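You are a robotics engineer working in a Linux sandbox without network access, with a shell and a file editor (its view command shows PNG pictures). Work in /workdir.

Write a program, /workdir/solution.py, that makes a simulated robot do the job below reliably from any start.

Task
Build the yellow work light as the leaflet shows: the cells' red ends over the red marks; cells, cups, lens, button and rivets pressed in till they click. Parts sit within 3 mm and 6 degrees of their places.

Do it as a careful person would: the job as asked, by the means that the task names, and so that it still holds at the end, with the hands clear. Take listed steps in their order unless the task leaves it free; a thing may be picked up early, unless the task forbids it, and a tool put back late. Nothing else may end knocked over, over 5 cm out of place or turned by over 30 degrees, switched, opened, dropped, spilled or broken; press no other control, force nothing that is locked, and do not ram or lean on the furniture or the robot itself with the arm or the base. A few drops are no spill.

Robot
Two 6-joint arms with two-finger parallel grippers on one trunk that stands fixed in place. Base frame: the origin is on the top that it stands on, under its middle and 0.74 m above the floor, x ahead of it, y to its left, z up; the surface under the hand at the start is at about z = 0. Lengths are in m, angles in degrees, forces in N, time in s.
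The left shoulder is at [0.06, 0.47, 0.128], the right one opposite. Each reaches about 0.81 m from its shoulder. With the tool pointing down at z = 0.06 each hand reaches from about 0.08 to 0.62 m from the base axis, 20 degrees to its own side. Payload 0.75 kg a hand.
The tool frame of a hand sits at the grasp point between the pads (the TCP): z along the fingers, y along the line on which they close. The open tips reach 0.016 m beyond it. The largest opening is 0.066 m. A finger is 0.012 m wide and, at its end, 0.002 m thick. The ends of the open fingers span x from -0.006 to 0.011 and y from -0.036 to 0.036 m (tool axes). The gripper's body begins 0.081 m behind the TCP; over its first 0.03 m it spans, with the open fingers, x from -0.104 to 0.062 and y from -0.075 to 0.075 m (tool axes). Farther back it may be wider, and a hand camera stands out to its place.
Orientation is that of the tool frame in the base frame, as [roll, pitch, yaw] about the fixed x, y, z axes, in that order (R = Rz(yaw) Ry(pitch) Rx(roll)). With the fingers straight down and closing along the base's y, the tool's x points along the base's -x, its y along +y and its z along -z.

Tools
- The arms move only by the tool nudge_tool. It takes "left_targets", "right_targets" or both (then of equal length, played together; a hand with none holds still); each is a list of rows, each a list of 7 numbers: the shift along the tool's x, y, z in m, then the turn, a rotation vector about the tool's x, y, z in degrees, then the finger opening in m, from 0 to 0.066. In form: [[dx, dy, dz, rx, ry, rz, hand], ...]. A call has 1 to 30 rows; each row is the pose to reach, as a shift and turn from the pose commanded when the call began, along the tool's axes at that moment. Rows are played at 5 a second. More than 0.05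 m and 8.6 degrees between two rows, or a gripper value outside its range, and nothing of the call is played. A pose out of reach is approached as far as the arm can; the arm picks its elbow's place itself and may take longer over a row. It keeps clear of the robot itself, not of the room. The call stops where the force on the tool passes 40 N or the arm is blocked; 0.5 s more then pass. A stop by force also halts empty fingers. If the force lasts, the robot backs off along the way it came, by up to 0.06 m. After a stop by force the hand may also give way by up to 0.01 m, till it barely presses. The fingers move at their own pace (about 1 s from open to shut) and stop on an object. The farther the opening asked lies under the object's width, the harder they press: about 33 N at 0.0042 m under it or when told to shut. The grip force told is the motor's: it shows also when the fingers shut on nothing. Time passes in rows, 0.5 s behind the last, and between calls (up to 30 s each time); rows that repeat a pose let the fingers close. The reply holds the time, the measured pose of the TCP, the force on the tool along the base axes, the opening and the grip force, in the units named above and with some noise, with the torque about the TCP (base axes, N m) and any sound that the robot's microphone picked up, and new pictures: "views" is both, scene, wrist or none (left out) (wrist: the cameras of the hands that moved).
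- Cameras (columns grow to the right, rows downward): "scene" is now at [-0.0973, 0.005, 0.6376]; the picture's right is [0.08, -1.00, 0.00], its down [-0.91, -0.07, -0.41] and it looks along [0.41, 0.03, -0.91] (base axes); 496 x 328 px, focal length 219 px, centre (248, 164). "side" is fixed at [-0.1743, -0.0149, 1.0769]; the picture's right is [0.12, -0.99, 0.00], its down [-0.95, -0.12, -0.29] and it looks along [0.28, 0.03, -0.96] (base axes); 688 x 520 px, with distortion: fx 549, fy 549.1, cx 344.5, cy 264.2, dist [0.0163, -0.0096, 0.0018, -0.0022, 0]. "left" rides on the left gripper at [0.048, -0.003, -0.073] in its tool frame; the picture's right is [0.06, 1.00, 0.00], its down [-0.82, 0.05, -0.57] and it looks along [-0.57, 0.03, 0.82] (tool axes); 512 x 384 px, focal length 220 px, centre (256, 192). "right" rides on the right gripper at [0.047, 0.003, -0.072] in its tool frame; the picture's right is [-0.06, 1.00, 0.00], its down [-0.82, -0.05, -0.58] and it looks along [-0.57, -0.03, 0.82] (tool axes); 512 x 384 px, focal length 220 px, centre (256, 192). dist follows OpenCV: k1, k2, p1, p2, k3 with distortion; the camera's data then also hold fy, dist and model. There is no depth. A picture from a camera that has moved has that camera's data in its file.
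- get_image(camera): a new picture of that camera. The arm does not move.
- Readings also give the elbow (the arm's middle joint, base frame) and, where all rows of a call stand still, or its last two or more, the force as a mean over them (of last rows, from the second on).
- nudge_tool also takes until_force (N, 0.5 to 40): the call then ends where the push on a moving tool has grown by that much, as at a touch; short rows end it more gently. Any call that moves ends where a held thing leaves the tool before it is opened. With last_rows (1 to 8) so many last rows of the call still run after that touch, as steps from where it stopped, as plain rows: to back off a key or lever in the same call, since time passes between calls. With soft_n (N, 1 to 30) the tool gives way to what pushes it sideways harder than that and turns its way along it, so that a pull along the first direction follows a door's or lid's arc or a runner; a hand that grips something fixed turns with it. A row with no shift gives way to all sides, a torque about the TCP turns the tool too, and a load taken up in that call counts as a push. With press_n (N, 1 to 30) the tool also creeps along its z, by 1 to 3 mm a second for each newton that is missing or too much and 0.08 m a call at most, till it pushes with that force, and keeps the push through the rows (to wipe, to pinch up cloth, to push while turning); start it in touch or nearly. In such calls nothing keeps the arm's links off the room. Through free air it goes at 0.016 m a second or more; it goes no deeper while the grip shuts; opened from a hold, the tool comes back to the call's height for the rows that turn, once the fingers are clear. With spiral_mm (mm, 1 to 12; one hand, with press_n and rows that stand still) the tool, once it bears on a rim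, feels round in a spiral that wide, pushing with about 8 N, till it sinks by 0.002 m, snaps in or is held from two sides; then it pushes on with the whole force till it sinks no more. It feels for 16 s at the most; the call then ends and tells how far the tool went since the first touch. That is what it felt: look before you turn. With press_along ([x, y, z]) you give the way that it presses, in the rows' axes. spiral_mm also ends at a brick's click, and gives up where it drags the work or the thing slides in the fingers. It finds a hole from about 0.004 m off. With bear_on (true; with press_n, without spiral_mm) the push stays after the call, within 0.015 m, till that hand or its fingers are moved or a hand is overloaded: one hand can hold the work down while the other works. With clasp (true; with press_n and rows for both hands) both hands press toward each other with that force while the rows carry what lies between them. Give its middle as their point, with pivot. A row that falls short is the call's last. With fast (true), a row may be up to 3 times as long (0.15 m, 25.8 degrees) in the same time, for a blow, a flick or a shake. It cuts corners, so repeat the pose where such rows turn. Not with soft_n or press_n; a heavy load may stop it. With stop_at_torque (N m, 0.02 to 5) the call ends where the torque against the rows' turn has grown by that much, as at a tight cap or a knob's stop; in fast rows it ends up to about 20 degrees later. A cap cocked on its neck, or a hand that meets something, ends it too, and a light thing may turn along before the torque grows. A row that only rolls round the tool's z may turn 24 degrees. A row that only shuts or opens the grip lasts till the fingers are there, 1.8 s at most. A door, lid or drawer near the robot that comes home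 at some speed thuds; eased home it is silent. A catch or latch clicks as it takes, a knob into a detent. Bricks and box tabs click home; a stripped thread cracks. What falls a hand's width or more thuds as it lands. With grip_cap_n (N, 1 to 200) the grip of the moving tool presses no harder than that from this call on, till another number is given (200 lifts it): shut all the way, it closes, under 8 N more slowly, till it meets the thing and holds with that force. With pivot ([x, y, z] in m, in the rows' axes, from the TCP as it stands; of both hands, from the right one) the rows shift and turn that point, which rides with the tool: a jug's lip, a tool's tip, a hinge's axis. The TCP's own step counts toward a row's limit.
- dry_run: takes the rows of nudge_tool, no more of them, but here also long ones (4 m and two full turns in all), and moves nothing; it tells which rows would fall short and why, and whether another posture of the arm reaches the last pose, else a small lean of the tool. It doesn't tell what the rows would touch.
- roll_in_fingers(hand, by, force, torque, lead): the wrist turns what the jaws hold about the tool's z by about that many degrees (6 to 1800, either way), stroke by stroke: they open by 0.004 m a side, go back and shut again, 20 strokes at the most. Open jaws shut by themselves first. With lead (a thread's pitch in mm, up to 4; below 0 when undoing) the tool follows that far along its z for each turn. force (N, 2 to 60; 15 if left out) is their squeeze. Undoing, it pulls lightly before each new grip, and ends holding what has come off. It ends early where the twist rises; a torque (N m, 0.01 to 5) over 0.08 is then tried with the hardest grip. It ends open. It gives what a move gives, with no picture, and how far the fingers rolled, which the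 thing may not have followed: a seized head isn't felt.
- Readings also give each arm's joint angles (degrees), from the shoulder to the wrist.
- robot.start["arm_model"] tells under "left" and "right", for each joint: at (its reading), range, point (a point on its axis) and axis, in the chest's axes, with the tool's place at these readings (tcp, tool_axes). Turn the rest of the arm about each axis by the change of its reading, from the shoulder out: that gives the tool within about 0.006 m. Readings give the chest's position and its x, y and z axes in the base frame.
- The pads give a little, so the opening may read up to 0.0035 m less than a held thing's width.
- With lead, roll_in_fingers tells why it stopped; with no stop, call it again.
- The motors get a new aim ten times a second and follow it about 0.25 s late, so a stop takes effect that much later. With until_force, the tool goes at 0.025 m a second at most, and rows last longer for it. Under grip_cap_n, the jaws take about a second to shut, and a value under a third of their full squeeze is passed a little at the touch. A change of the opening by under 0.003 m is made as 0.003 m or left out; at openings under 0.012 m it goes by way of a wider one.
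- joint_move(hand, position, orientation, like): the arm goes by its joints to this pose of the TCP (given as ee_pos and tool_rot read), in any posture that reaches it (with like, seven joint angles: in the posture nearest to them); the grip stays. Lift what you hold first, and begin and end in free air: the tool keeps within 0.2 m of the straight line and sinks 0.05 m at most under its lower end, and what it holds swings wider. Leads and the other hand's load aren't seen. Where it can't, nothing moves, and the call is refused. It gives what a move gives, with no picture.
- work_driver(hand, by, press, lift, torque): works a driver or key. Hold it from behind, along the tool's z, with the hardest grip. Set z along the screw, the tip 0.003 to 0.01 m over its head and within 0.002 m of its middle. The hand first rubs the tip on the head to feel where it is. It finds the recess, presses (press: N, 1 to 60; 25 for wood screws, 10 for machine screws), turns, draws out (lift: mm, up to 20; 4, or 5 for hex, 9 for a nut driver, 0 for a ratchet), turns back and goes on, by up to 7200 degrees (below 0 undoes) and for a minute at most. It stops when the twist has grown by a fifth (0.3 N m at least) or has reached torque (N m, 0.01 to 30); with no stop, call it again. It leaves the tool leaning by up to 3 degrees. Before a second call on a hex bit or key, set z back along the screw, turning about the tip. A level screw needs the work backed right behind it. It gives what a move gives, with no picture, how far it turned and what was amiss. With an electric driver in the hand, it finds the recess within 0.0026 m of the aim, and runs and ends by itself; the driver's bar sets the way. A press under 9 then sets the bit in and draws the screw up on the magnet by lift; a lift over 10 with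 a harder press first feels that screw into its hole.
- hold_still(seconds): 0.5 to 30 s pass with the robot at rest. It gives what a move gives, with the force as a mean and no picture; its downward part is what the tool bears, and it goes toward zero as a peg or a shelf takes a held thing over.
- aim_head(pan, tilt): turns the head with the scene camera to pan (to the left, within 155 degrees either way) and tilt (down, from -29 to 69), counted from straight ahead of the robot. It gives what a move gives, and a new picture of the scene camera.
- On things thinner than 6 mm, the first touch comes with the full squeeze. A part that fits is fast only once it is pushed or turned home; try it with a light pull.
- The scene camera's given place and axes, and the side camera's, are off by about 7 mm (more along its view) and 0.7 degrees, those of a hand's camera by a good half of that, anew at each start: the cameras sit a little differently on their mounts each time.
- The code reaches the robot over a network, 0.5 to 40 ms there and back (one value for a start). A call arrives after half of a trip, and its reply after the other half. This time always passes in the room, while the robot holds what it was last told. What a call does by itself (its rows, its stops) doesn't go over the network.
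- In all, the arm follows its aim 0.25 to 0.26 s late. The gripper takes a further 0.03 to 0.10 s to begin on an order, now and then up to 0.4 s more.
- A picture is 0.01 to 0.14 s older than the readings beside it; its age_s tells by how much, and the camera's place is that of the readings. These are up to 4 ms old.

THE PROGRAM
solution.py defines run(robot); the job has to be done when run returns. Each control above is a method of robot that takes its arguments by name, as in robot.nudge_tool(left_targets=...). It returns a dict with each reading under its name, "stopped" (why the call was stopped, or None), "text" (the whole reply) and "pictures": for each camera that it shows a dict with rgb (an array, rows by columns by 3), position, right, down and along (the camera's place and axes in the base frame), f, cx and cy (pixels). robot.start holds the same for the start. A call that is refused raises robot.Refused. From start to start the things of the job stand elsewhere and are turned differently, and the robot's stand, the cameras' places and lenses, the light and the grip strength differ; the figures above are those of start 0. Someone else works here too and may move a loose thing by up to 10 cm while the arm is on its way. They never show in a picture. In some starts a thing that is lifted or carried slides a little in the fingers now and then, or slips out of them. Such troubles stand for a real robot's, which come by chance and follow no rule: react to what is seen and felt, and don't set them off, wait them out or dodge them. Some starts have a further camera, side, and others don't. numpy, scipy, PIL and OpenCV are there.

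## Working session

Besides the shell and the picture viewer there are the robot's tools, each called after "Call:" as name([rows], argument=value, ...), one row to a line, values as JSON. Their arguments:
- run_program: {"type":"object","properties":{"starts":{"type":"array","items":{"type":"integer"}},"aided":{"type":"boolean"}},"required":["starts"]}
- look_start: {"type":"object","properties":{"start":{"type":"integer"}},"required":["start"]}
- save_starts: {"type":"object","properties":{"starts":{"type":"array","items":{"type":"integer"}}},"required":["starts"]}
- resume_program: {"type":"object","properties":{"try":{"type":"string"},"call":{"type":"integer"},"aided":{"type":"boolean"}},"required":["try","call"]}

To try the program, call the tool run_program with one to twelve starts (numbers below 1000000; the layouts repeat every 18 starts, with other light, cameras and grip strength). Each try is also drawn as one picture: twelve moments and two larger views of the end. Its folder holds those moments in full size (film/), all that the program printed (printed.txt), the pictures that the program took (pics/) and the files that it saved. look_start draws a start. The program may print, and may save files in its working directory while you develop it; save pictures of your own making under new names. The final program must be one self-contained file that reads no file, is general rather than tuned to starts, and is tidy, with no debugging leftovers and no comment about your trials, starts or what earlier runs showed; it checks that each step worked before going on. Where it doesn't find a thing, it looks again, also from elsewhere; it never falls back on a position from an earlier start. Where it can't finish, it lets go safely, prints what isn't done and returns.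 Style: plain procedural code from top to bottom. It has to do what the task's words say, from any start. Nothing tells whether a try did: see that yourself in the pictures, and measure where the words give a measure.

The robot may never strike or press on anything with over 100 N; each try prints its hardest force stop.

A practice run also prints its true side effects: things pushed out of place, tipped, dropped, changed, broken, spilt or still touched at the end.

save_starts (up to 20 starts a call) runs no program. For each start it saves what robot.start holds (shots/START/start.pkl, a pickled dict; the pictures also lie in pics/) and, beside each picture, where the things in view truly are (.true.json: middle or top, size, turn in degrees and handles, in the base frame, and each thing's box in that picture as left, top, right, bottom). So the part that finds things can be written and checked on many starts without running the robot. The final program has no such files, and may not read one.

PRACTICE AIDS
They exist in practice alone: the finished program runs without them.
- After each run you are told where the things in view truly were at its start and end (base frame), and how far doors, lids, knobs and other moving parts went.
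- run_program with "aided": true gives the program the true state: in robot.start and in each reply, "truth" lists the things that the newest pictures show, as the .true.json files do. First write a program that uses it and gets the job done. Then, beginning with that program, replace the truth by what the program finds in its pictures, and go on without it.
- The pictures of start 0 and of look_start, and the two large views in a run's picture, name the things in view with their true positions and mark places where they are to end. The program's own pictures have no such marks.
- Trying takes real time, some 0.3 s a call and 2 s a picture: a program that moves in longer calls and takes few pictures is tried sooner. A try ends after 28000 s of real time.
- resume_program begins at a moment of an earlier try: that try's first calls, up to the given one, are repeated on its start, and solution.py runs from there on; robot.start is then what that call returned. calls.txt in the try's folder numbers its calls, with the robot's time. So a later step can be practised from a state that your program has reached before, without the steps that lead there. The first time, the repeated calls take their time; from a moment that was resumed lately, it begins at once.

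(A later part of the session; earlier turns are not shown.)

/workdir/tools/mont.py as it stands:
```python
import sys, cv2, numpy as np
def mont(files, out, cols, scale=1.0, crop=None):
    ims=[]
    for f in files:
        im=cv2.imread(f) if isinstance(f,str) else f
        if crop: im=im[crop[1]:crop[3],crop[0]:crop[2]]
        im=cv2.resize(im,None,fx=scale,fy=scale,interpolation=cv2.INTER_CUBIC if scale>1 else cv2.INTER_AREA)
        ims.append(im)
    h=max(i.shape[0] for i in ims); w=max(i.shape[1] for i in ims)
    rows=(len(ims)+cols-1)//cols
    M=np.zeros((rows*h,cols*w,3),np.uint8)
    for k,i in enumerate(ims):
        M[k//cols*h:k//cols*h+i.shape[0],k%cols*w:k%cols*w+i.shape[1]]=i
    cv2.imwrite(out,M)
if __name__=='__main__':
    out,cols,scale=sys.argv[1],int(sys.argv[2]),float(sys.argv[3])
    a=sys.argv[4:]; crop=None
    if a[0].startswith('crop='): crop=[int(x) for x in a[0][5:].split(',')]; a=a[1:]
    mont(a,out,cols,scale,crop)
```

View /workdir/v/a.png

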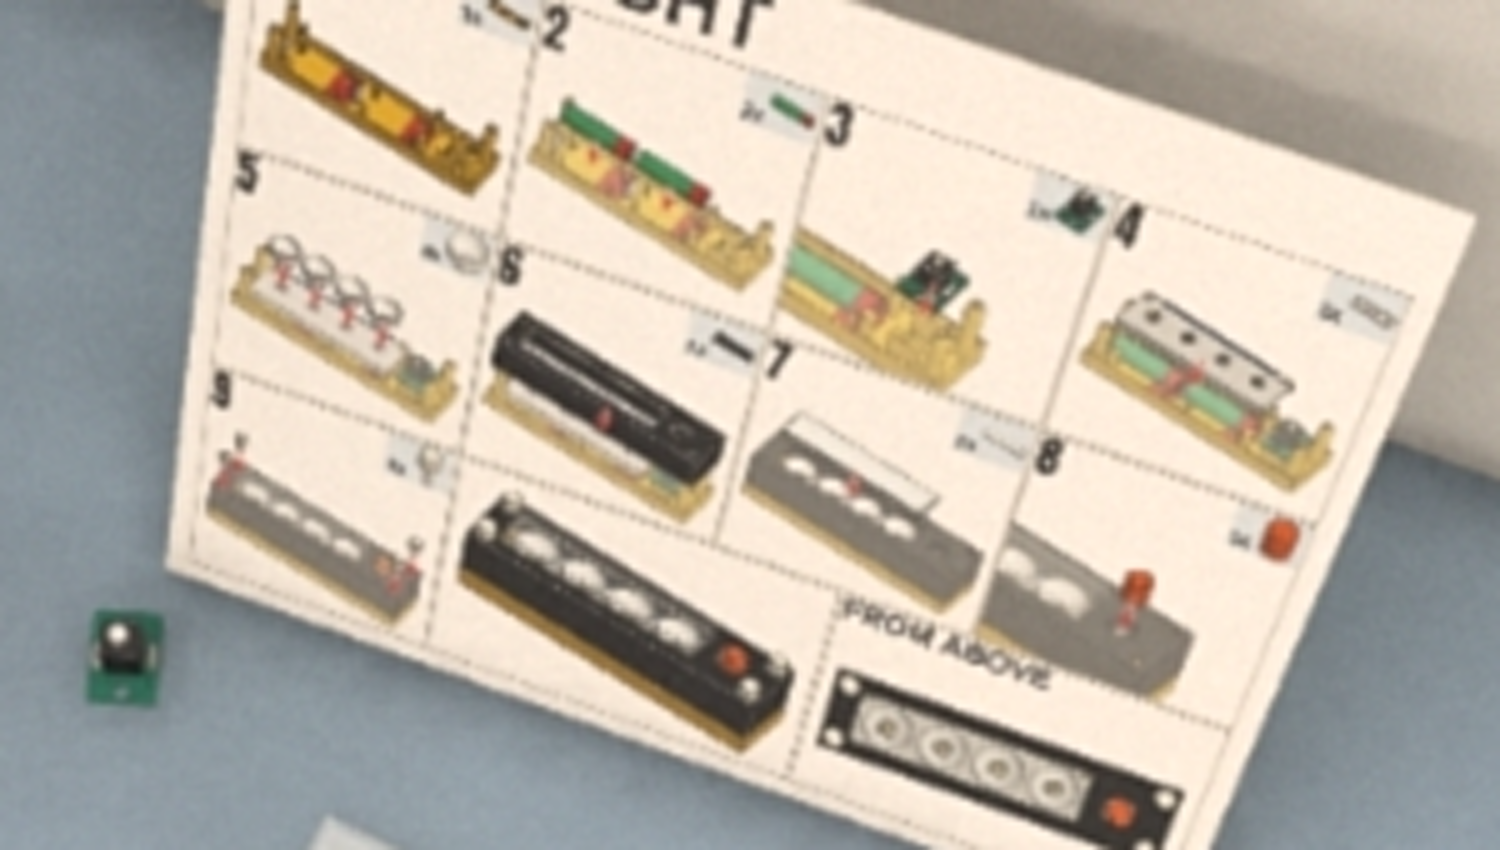

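```bash
cd /workdir; cat > tools/base.py <<'E'
import numpy as np, pickle, time
from scipy.spatial.transform import Rotation as Rot
CMD={}
LOG=[]
def pose_of(r,h):
    return np.array(r[h+'_ee_pos'],float), Rot.from_euler('xyz',r[h+'_tool_rot'],degrees=True).as_matrix()
def down(yaw=0,pitch=0):
    return Rot.from_euler('z',yaw,degrees=True).as_matrix()@Rot.from_euler('y',pitch,degrees=True).as_matrix()@np.diag([-1.,1,-1])
def init(robot):
    for h in('left','right'):
        p,R=pose_of(robot.start,h); CMD[h]=[p,R,robot.start[h+'_opening']]
    LOG.append(('start',robot.start))
def rows_to(h,p,R,op,step=0.04,turn=8.0,hold=1):
    p0,R0,o0=CMD[h]
    d=R0.T@(p-p0); rv=Rot.from_matrix(R0.T@R).as_rotvec(degrees=True)
    n=max(1,int(np.ceil(max(np.linalg.norm(d)/step,np.linalg.norm(rv)/turn))))
    return n,d,rv
def move(robot,h,p=None,R=None,op=None,views='none',step=0.04,hold=1,tag='',**kw):
    p=CMD[h][0] if p is None else np.array(p,float); R=CMD[h][1] if R is None else R; op=CMD[h][2] if op is None else op
    op=min(max(op,0),0.066)
    n,d,rv=rows_to(h,p,R,op,step)
    while n+hold>30:
        f=25/n
        move(robot,h,CMD[h][0]+CMD[h][1]@d*f,CMD[h][1]@Rot.from_rotvec(rv*f,degrees=True).as_matrix(),op,step=step,hold=0)
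        n,d,rv=rows_to(h,p,R,op,step)
    rows=[[*map(float,d*k/n),*map(float,rv*k/n),float(op)] for k in range(1,n+1)]
    rows+=[rows[-1]]*hold
    if views!='none': kw['views']=views
    r=robot.nudge_tool(**{h+'_targets':rows},**kw)
    CMD[h]=[p,R,op]
    q,Q=pose_of(r,h)
    print(tag,h,'t',r['time'],'cmd',np.round(p*1000,1),'err',np.round((q-p)*1000,1),np.round(Rot.from_matrix(Q@R.T).as_rotvec(degrees=True),1),'F',r[h+'_force'],'op',r[h+'_opening'],r['stopped'])
    LOG.append((tag,r))
    return r
def save(name='log.pkl'):
    pickle.dump(LOG,open(name,'wb'))
E
cat > tools/mk.sh <<'E'
#!/bin/bash
cat "$@" > /workdir/solution.py
E
chmod +x tools/mk.sh
mkdir -p exp; cat > exp/e1.py <<'E'
import os
def run(robot):
    print(os.getcwd(), os.listdir('.'), dir(robot))
    init(robot)
    print(robot.start.get('truth'))
    move(robot,'right',[0.3,-0.4,0.25],down())
    # leaflet
    for y,z in((0.12,0.2),(0.0,0.2),(-0.08,0.2),(0.12,0.10),(0.0,0.10),(-0.08,0.10)):
        r=move(robot,'left',[0.47,y,z+0.04],down(0,-35),views='wrist',tag='leaf')
    print(r['text'])
    print(r.keys())
    move(robot,'left',[0.35,0,0.15],down(0,0))
    for p,yaw,pitch in(([0.325,-0.036,0.10],0,0),([0.325,0.02,0.06],0,0),([0.325,-0.09,0.06],0,0),([0.36,-0.036,0.11],0,30),([0.35,0.02,0.07],0,30),([0.35,-0.09,0.07],0,30),([0.325,0.0,0.07],-90,0),([0.325,-0.08,0.07],-90,0),
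        ([0.17,0.152,0.05],0,0),([0.17,0.152,0.03],-60,0),([0.161,0.041,0.04],-40,0),([0.32,0.145,0.03],0,0),([0.432,0.115,0.04],0,0),([0.384,0.225,0.03],0,0),([0.27,0.25,0.07],0,0),([0.27,0.2,0.04],0,0),([0.27,0.29,0.04],0,0)):
        r=move(robot,'left',p,down(yaw,pitch),views='wrist',tag='look')
    move(robot,'left',[0.3,0.4,0.25],down())
    for p,yaw,pitch in(([0.378,-0.296,0.10],0,0),([0.378,-0.36,0.06],0,0),([0.378,-0.23,0.06],0,0),([0.41,-0.296,0.12],0,30),([0.297,-0.383,0.06],0,0),([0.297,-0.34,0.03],0,0),([0.33,-0.383,0.08],0,30),([0.25,-0.383,0.08],90,0),([0.193,-0.353,0.04],0,0),([0.193,-0.353,0.02],40,0)):
        r=move(robot,'right',p,down(yaw,pitch),views='wrist',tag='look')
    save()
E
tools/mk.sh tools/base.py exp/e1.py
```

```text
(no output)
```

Call:
run_program(starts=[0], aided=true)

```text
start 0: the program ran to its end; ended at 60 s after 36 calls; force stops 0; side effects: none; picture: runs/003_start0/film.png
truly, at the start (base frame, m): work light back middle [0.325, -0.036, 0.022], turned -90.0 degrees; switch board middle [0.17, 0.152, 0.012], turned -168.0 degrees; lamp strip middle [0.297, -0.383, 0.006], turned 84.0 degrees; work light front middle [0.378, -0.296, 0.017], turned -93.0 degrees; lithium cell middle [0.161, 0.041, 0.009], turned -40.0 degrees; lithium cell middle [0.086, 0.139, 0.009], turned 151.0 degrees; beam cup middle [0.428, -0.112, 0.008], turned -114.0 degrees; beam cup middle [0.475, -0.359, 0.008], turned -175.0 degrees; beam cup middle [0.193, -0.353, 0.008], turned 179.0 degrees; beam cup middle [0.051, -0.259, 0.008], turned -10.0 degrees; bar lens middle [0.432, 0.115, 0.006], turned 61.0 degrees; rubber button middle [0.384, 0.225, 0.009], turned 130.0 degrees; push rivet middle [0.086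, 0.344, 0.006], turned 54.0 degrees; push rivet middle [0.336, 0.332, 0.006], turned -4.0 degrees; push rivet middle [0.316, 0.141, 0.006], turned -116.0 degrees; push rivet middle [0.329, 0.151, 0.006], turned 24.0 degrees
truly, at the end (base frame, m): work light back middle [0.324, -0.034, 0.022], turned -88.0 degrees; switch board middle [0.2, 0.174, 0.012], turned -161.0 degrees; lamp strip middle [0.297, -0.383, 0.006], turned 84.0 degrees; work light front middle [0.378, -0.296, 0.017], turned -93.0 degrees; lithium cell middle [0.161, 0.041, 0.009], turned -40.0 degrees; lithium cell middle [0.086, 0.139, 0.009], turned 151.0 degrees; beam cup middle [0.428, -0.112, 0.008], turned -114.0 degrees; beam cup middle [0.475, -0.359, 0.008], turned -175.0 degrees; beam cup middle [0.193, -0.353, 0.008], turned 179.0 degrees; beam cup middle [0.051, -0.259, 0.008], turned -10.0 degrees; bar lens middle [0.432, 0.115, 0.006], turned 61.0 degrees; rubber button middle [0.384, 0.225, 0.009], turned 130.0 degrees; push rivet middle [0.086, 0.344, 0.006], turned 54.0 degrees; push rivet middle [0.336, 0.332, 0.006], turned -4.0 degrees; push rivet middle [0.316, 0.141, 0.006], turned -116.0 degrees; push rivet middle [0.329, 0.151, 0.006], turned 24.0 degrees
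9.9, 0.1] op 0.066 None
look left t 22.9 cmd [325.   0.  70.] err [ -2.6 109.8  -7.7] [0.7 0.7 0.3] F [9.0, -13.9, -1.9] op 0.066 None
look left t 24.1 cmd [325. -80.  70.] err [ -3.4 111.8   0.8] [-0.2 -0.1 -0.3] F [-8.5, 14.4, -1.7] op 0.066 None
look left t 27.2 cmd [170. 152.  50.] err [ -1.  109.8  -1.8] [-0.  -0.2 -0.1] F [5.4, -8.5, -0.9] op 0.066 None
look left t 29.5 cmd [170. 152.  30.] err [-1.000e-01  1.089e+02  3.300e+00] [-0.7 -0.5  0.2] F [0.2, -1.7, 5.8] op 0.066 None
look left t 30.9 cmd [161.  41.  40.] err [ -1.4 113.4   0.9] [-0.4 -0.5 -0. ] F [-2.8, 9.5, -0.8] op 0.066 None
look left t 32.6 cmd [320. 145.  30.] err [ -5.3 110.4   0.9] [-0.7  0.  -0.5] F [-7.7, 5.6, 0.7] op 0.066 None
look left t 33.9 cmd [432. 115.  40.] err [ -4.6 109.8   0.9] [-0.6  0.1 -0.1] F [-9.4, 6.6, 0.1] op 0.066 None
look left t 35.5 cmd [384. 225.  30.] err [ -3.2 108.9  -4. ] [-0.4  0.8 -0.2] F [11.0, -4.5, -2.7] op 0.066 None
look left t 37.0 cmd [270. 250.  70.] err [ -0.2 108.8  -1.4] [-0.8  0.  -0.1] F [9.4, -3.5, -2.6] op 0.066 None
look left t 38.1 cmd [270. 200.  40.] err [ -5.7 112.3  -0.5] [-0.6  0.2 -0.1] F [-6.3, 5.0, 1.3] op 0.066 None
look left t 39.5 cmd [270. 290.  40.] err [ -1.9 109.2  -2. ] [-0.7  0.3 -0.3] F [8.7, -3.9, -1.6] op 0.066 None
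 left t 41.4 cmd [300. 400. 250.] err [ -4.9 111.8  -5.6] [-1.1  0.1 -0.1] F [-6.4, -2.4, -6.5] op 0.066 None
look right t 43.1 cmd [ 378. -296.  100.] err [-3.5 -1.1 -0.4] [0.2 0.4 0.1] F [-7.7, -4.8, 0.4] op 0.066 None
look right t 44.2 cmd [ 378. -360.   60.] err [1.2 2.5 0.6] [ 0.3  0.1 -0. ] F [6.9, 1.8, 2.1] op 0.066 None
look right t 45.8 cmd [ 378. -230.   60.] err [-1.  -1.2  0.1] [0.3 0.  0.1] F [-9.0, -6.7, -1.2] op 0.066 None
look right t 47.3 cmd [ 410. -296.  120.] err [ 0.1 -0.7  0.8] [ 0.3  0.1 -0. ] F [-13.3, -4.8, -2.0] op 0.066 None
look right t 48.8 cmd [ 297. -383.   60.] err [ 1.2  4.1 -2.1] [0.6 0.5 0.1] F [9.1, 3.1, -2.3] op 0.066 None
look right t 50.0 cmd [ 297. -340.   30.] err [-2.2  0.4 -0.2] [0.5 0.3 0.1] F [-5.6, -4.3, 1.7] op 0.066 None
look right t 51.5 cmd [ 330. -383.   80.] err [-1.8  1.7  0.7] [ 0.5  0.  -0. ] F [-9.7, -1.8, -0.6] op 0.066 None
look right t 54.6 cmd [ 250. -383.   80.] err [ 1.4  1.3 -0.6] [0.4 0.  0.1] F [8.1, 3.4, 1.6] op 0.066 None
look right t 57.8 cmd [ 193. -353.   40.] err [2.1 1.4 1.1] [ 0.4 -0.4 -0.2] F [0.4, -0.3, 2.9] op 0.066 None
look right t 59.5 cmd [ 193. -353.   20.] err [2.9 3.1 2.6] [ 0.7 -0.5 -0.1] F [0.7, 2.3, 4.6] op 0.066 None
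```

```bash
cd /workdir; ls -R runs/003_start0 | head -70; cut -c1-400 runs/003_start0/printed.txt | head -50; cat runs/003_start0/calls.txt | cut -c1-200 | head
```

```text
runs/003_start0:
calls.txt
film
film.png
log.pkl
pics
printed.txt
solution.py

runs/003_start0/film:
00_0s.png
01_5s.png
02_11s.png
03_16s.png
04_23s.png
05_30s.png
06_30s.png
07_35s.png
08_41s.png
09_47s.png
10_55s.png
11_60s.png

runs/003_start0/pics:
000_left.json
000_left.png
000_right.json
000_right.png
000_scene.json
000_scene.png
000_side.json
000_side.png
002_left.json
002_left.png
003_left.json
003_left.png
005_left.json
005_left.png
006_left.json
006_left.png
007_left.json
007_left.png
008_left.json
008_left.png
011_left.json
011_left.png
012_left.json
012_left.png
013_left.json
013_left.png
015_left.json
015_left.png
016_left.json
016_left.png
017_left.json
017_left.png
018_left.json
018_left.png
020_left.json
020_left.png
021_left.json
021_left.png
022_left.json
022_left.png
024_left.json
024_left.png
025_left.json
025_left.png
026_left.json
026_left.png
/workdir/runs/003_start0 ['.link', 'solution.py', 'printed.txt', 'pics'] ['Refused', '__class__', '__delattr__', '__dict__', '__dir__', '__doc__', '__eq__', '__firstlineno__', '__format__', '__ge__', '__getattr__', '__getattribute__', '__getstate__', '__gt__', '__hash__', '__init__', '__init_subclass__', '__le__', '__lt__', '__module__', '__ne__', '__new__', '__reduce__', '__reduce_ex__', '__repr_
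[{'name': 'work light back', 'centre': [0.325, -0.036, 0.022], 'size': [0.21, 0.056, 0.045], 'yaw': -90.0, 'tilt': 0, 'foot_top_z': [0.0, 0.045]}, {'name': 'switch board', 'centre': [0.17, 0.152, 0.012], 'size': [0.028, 0.04, 0.024], 'yaw': -168.0, 'tilt': 0, 'foot_top_z': [0.0, 0.024]}, {'name': 'lamp strip', 'centre': [0.297, -0.383, 0.006], 'size': [0.144, 0.048, 0.012], 'yaw': 84.0, 'tilt': 0,
 right t 2.0 cmd [ 300. -400.  250.] err [ 1.   0.7 -0.7] [ 0.3  0.4 -0.2] F [7.9, 3.3, 6.0] op 0.066 None
leaf left t 3.7 cmd [470. 120. 240.] err [-0.5 -2.9 -8.5] [ 0.6  1.2 -0.2] F [12.2, -13.7, 4.2] op 0.066 None
leaf left t 5.1 cmd [470.   0. 240.] err [-1.  19.8  1.3] [-0.2  0.4 -0.1] F [-5.7, 9.7, -2.0] op 0.066 None
leaf left t 5.8 cmd [470. -80. 240.] err [-0.9 99.6  1.6] [-0.2  0.3 -0.1] F [-2.3, 5.7, -0.2] op 0.066 None
leaf left t 8.1 cmd [470. 120. 140.] err [-2.2 97.2 -6.5] [-0.1  0.9  0.2] F [11.4, -10.4, -1.0] op 0.066 None
leaf left t 9.4 cmd [470.   0. 140.] err [-4.9 99.2 -0.3] [-0.2  0.2 -0.4] F [-8.1, 11.3, -2.4] op 0.066 None
leaf left t 10.5 cmd [470. -80. 140.] err [-4.  98.5  0.7] [-0.2  0.  -0.2] F [-12.1, 18.4, -3.4] op 0.066 None
time: 10.5
left_ee_pos: [0.466, 0.0185, 0.1407]
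left_tool_rot: [-179.8, 35.0, 179.9]
left_force: [-12.1, 18.4, -3.4]
left_torque: [-0.16, -0.2, -0.16]
left_opening: 0.066
left_grasp_force: 0.0
left_joint angles: [57.1, 39.6, 0.0, 53.6, -30.8, 68.9, 63.6]
left_elbow: [0.1888, 0.2709, 0.3211]
right_ee_pos: [0.3006, -0.3997, 0.2487]
right_tool_rot: [179.6, -0.4, 179.8]
right_force: [4.8, 1.5, 3.1]
right_torque: [-0.13, 0.18, -0.02]
right_opening: 0.066
right_grasp_force: 0.1
right_joint angles: [15.9, -20.2, 0.0, 106.7, 0.5, 93.8, 16.1]
right_elbow: [0.0138, -0.483, 0.4299]
left joints allow a turn about the tool's z of: [230.0, -110.0]
chest position: [-0.0, -0.0, 0.1281]
chest axes: [[1.0, 0.0, 0.0], [0.0, 1.0, 0.0], [0.0, 0.0, 1.0]]
head pan, tilt: [4.6, 65.9]
dict_keys(['stopped', 'text', 'time', 'left_ee_pos', 'left_tool_rot', 'left_force', 'left_torque', 'left_opening', 'left_grasp_force', 'left_joint angles', 'left_elbow', 'right_ee_pos', 'right_tool_rot', 'right_force', 'right_torque', 'right_opening', 'right_grasp_force', 'right_joint angles', 'right_elbow', "left joints allow a turn about the tool's z of", 'chest position', 'chest axes', 'head pa
 left t 12.2 cmd [350.   0. 150.] err [-1.3 96.2 -7.7] [ 0.3  0.3 -0.1] F [10.7, -15.3, 0.2] op 0.066 None
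look left t 13.4 cmd [325. -36. 100.] err [-1.6 97.   6.2] [-0.7 -0.4 -0.3] F [1.3, -1.8, 5.0] op 0.066 None
look left t 14.5 cmd [325.  20.  60.] err [-1.3 98.6 -6.9] [ 0.5  0.5 -0. ] F [9.5, -12.5, -1.1] op 0.066 None
look left t 15.8 cmd [325. -90.  60.] err [-1.3 99.   0.8] [-0.2 -0.1 -0.3] F [-9.2, 16.2, -1.7] op 0.066 None
look left t 17.4 cmd [360. -36. 110.] err [ 0.4 99.3  1.3] [-0.3 -0.6  0.2] F [-17.3, 18.4, -3.6] op 0.066 None
look left t 18.5 cmd [350.  20.  70.] err [-1.  98.8 -8.3] [0.6 0.9 0.3] F [15.9, -14.6, -2.4] op 0.066 None
look left t 19.8 cmd [350. -90.  70.] err [ -0.7 111.3  -0.9] [0.2 0.  0.1] F [-7.9, 9.9, 0.1] op 0.066 None
look left t 22.9 cmd [325.   0.  70.] err [ -2.6 109.8  -7.7] [0.7 0.7 0.3] F [9.0, -13.9, -1.9] op 0.066 None
look left t 24.1 cmd [325. -80.  70.] err [ -3.4 111.8   0.8] [-0.2 -0.1 -0.3] F [-8.5, 14.4, -1.7] op 0.066 None
look left t 27.2 cmd [170. 152.  50.] err [ -1.  109.8  -1.8] [-0.  -0.2 -0.1] F [5.4, -8.5, -0.9] op 0.066 None
look left t 29.5 cmd [170. 152.  30.] err [-1.000e-01  1.089e+02  3.300e+00] [-0.7 -0.5  0.2] F [0.2, -1.7, 5.8] op 0.066 None
look left t 30.9 cmd [161.  41.  40.] err [ -1.4 113.4   0.9] [-0.4 -0.5 -0. ] F [-2.8, 9.5, -0.8] op 0.066 None
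look left t 32.6 cmd [320. 145.  30.] err [ -5.3 110.4   0.9] [-0.7  0.  -0.5] F [-7.7, 5.6, 0.7] op 0.066 None
look left t 33.9 cmd [432. 115.  40.] err [ -4.6 109.8   0.9] [-0.6  0.1 -0.1] F [-9.4, 6.6, 0.1] op 0.066 None
look left t 35.5 cmd [384. 225.  30.] err [ -3.2 108.9  -4. ] [-0.4  0.8 -0.2] F [11.0, -4.5, -2.7] op 0.066 None
look left t 37.0 cmd [270. 250.  70.] err [ -0.2 108.8  -1.4] [-0.8  0.  -0.1] F [9.4, -3.5, -2.6] op 0.066 None
look left t 38.1 cmd [270. 200.  40.] err [ -5.7 112.3  -0.5] [-0.6  0.2 -0.1] F [-6.3, 5.0, 1.3] op 0.066 None
look left t 39.5 cmd [270. 290.  40.] err [ -1.9 109.2  -2. ] [-0.7  0.3 -0.3] F [8.7, -3.9, -1.6] op 0.066 None
 left t 41.4 cmd [300. 400. 250.] err [ -4.9 111.8  -5.6] [-1.1  0.1 -0.1] F [-6.4, -2.4, -6.5] op 0.066 None
1 2.0 s nudge_tool
2 3.7 s nudge_tool
3 5.1 s nudge_tool
4 5.8 s nudge_tool
5 8.1 s nudge_tool
6 9.4 s nudge_tool
7 10.5 s nudge_tool
8 12.2 s nudge_tool
9 13.4 s nudge_tool
10 14.5 s nudge_tool
```

View /workdir/runs/003_start0/film.png

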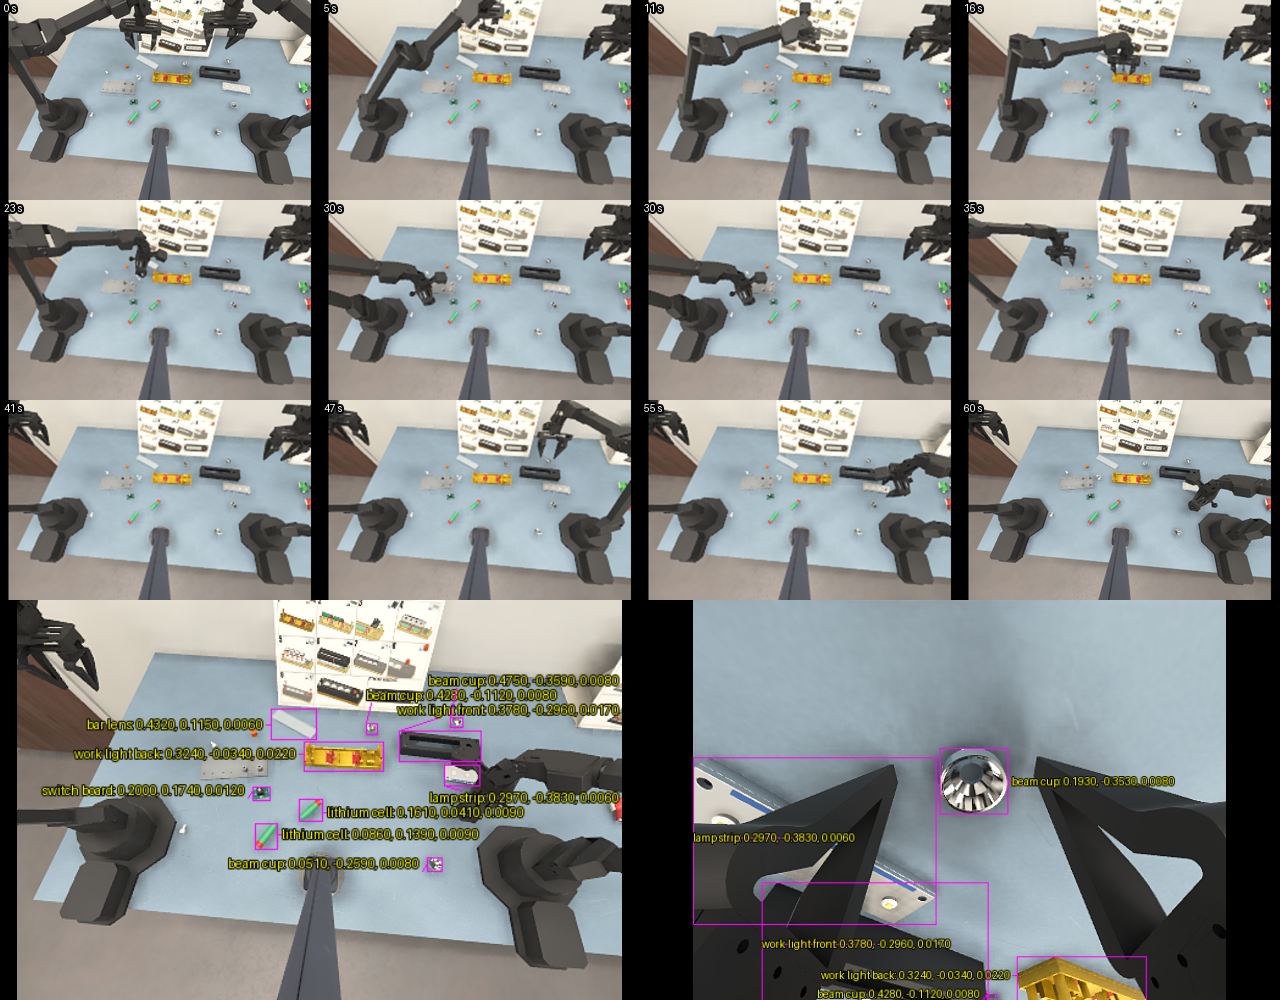

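```bash
cd /workdir; ls runs/003_start0/pics/*.png; python3 - <<'E'
import cv2,sys
sys.path.insert(0,'tools')
from mont import mont
P='runs/003_start0/pics/'
ims=[cv2.rotate(cv2.imread(P+f'{k:03d}_left.png'),cv2.ROTATE_180) for k in (2,3,5,6)]
mont(ims,'v/a.png',2,1.8)
E
```

```text
runs/003_start0/pics/000_left.png
runs/003_start0/pics/000_right.png
runs/003_start0/pics/000_scene.png
runs/003_start0/pics/000_side.png
runs/003_start0/pics/002_left.png
runs/003_start0/pics/003_left.png
runs/003_start0/pics/005_left.png
runs/003_start0/pics/006_left.png
runs/003_start0/pics/007_left.png
runs/003_start0/pics/008_left.png
runs/003_start0/pics/011_left.png
runs/003_start0/pics/012_left.png
runs/003_start0/pics/013_left.png
runs/003_start0/pics/015_left.png
runs/003_start0/pics/016_left.png
runs/003_start0/pics/017_left.png
runs/003_start0/pics/018_left.png
runs/003_start0/pics/020_left.png
runs/003_start0/pics/021_left.png
runs/003_start0/pics/022_left.png
runs/003_start0/pics/024_left.png
runs/003_start0/pics/025_left.png
runs/003_start0/pics/026_left.png
runs/003_start0/pics/027_left.png
runs/003_start0/pics/029_left.png
runs/003_start0/pics/030_left.png
runs/003_start0/pics/031_left.png
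runs/003_start0/pics/034_right.png
runs/003_start0/pics/035_right.png
runs/003_start0/pics/036_right.png
runs/003_start0/pics/037_right.png
runs/003_start0/pics/039_right.png
runs/003_start0/pics/040_right.png
runs/003_start0/pics/041_right.png
runs/003_start0/pics/042_right.png
runs/003_start0/pics/044_right.png
runs/003_start0/pics/045_right.png
```

View /workdir/v/a.png

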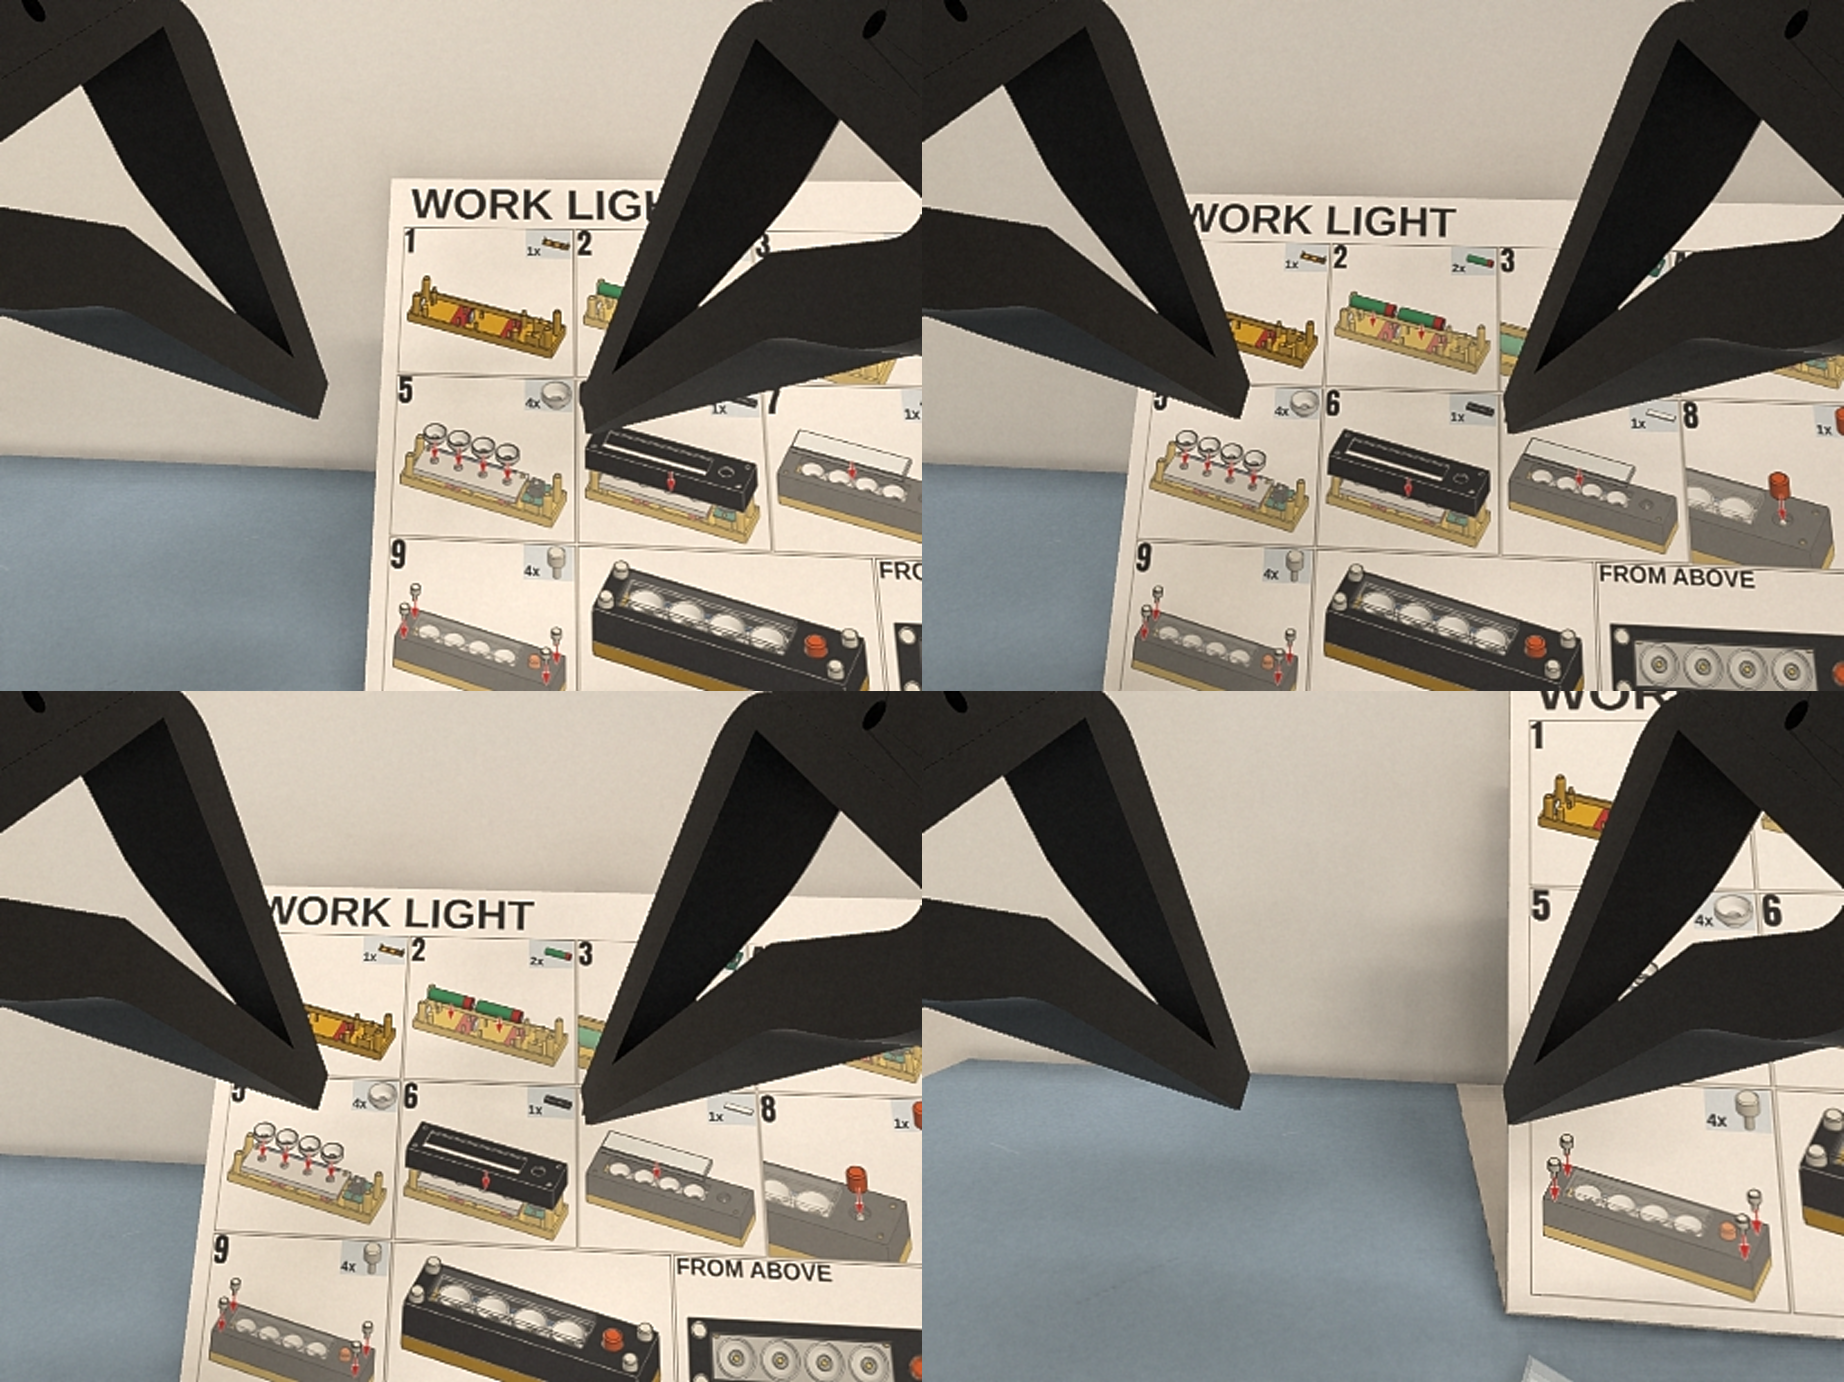

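```bash
cd /workdir; P=runs/003_start0/pics; python3 tools/mont.py v/a.png 2 1.8 $P/0{11,13,15,17}_left.png; python3 tools/mont.py v/b.png 2 1.8 $P/0{18,20,21,24}_left.png;  python3 tools/mont.py v/c.png 2 1.8 $P/0{34,35,36,37}_right.png; python3 tools/mont.py v/d.png 2 1.8 $P/0{39,41,42,44}_right.png
```

```text
(no output)
```

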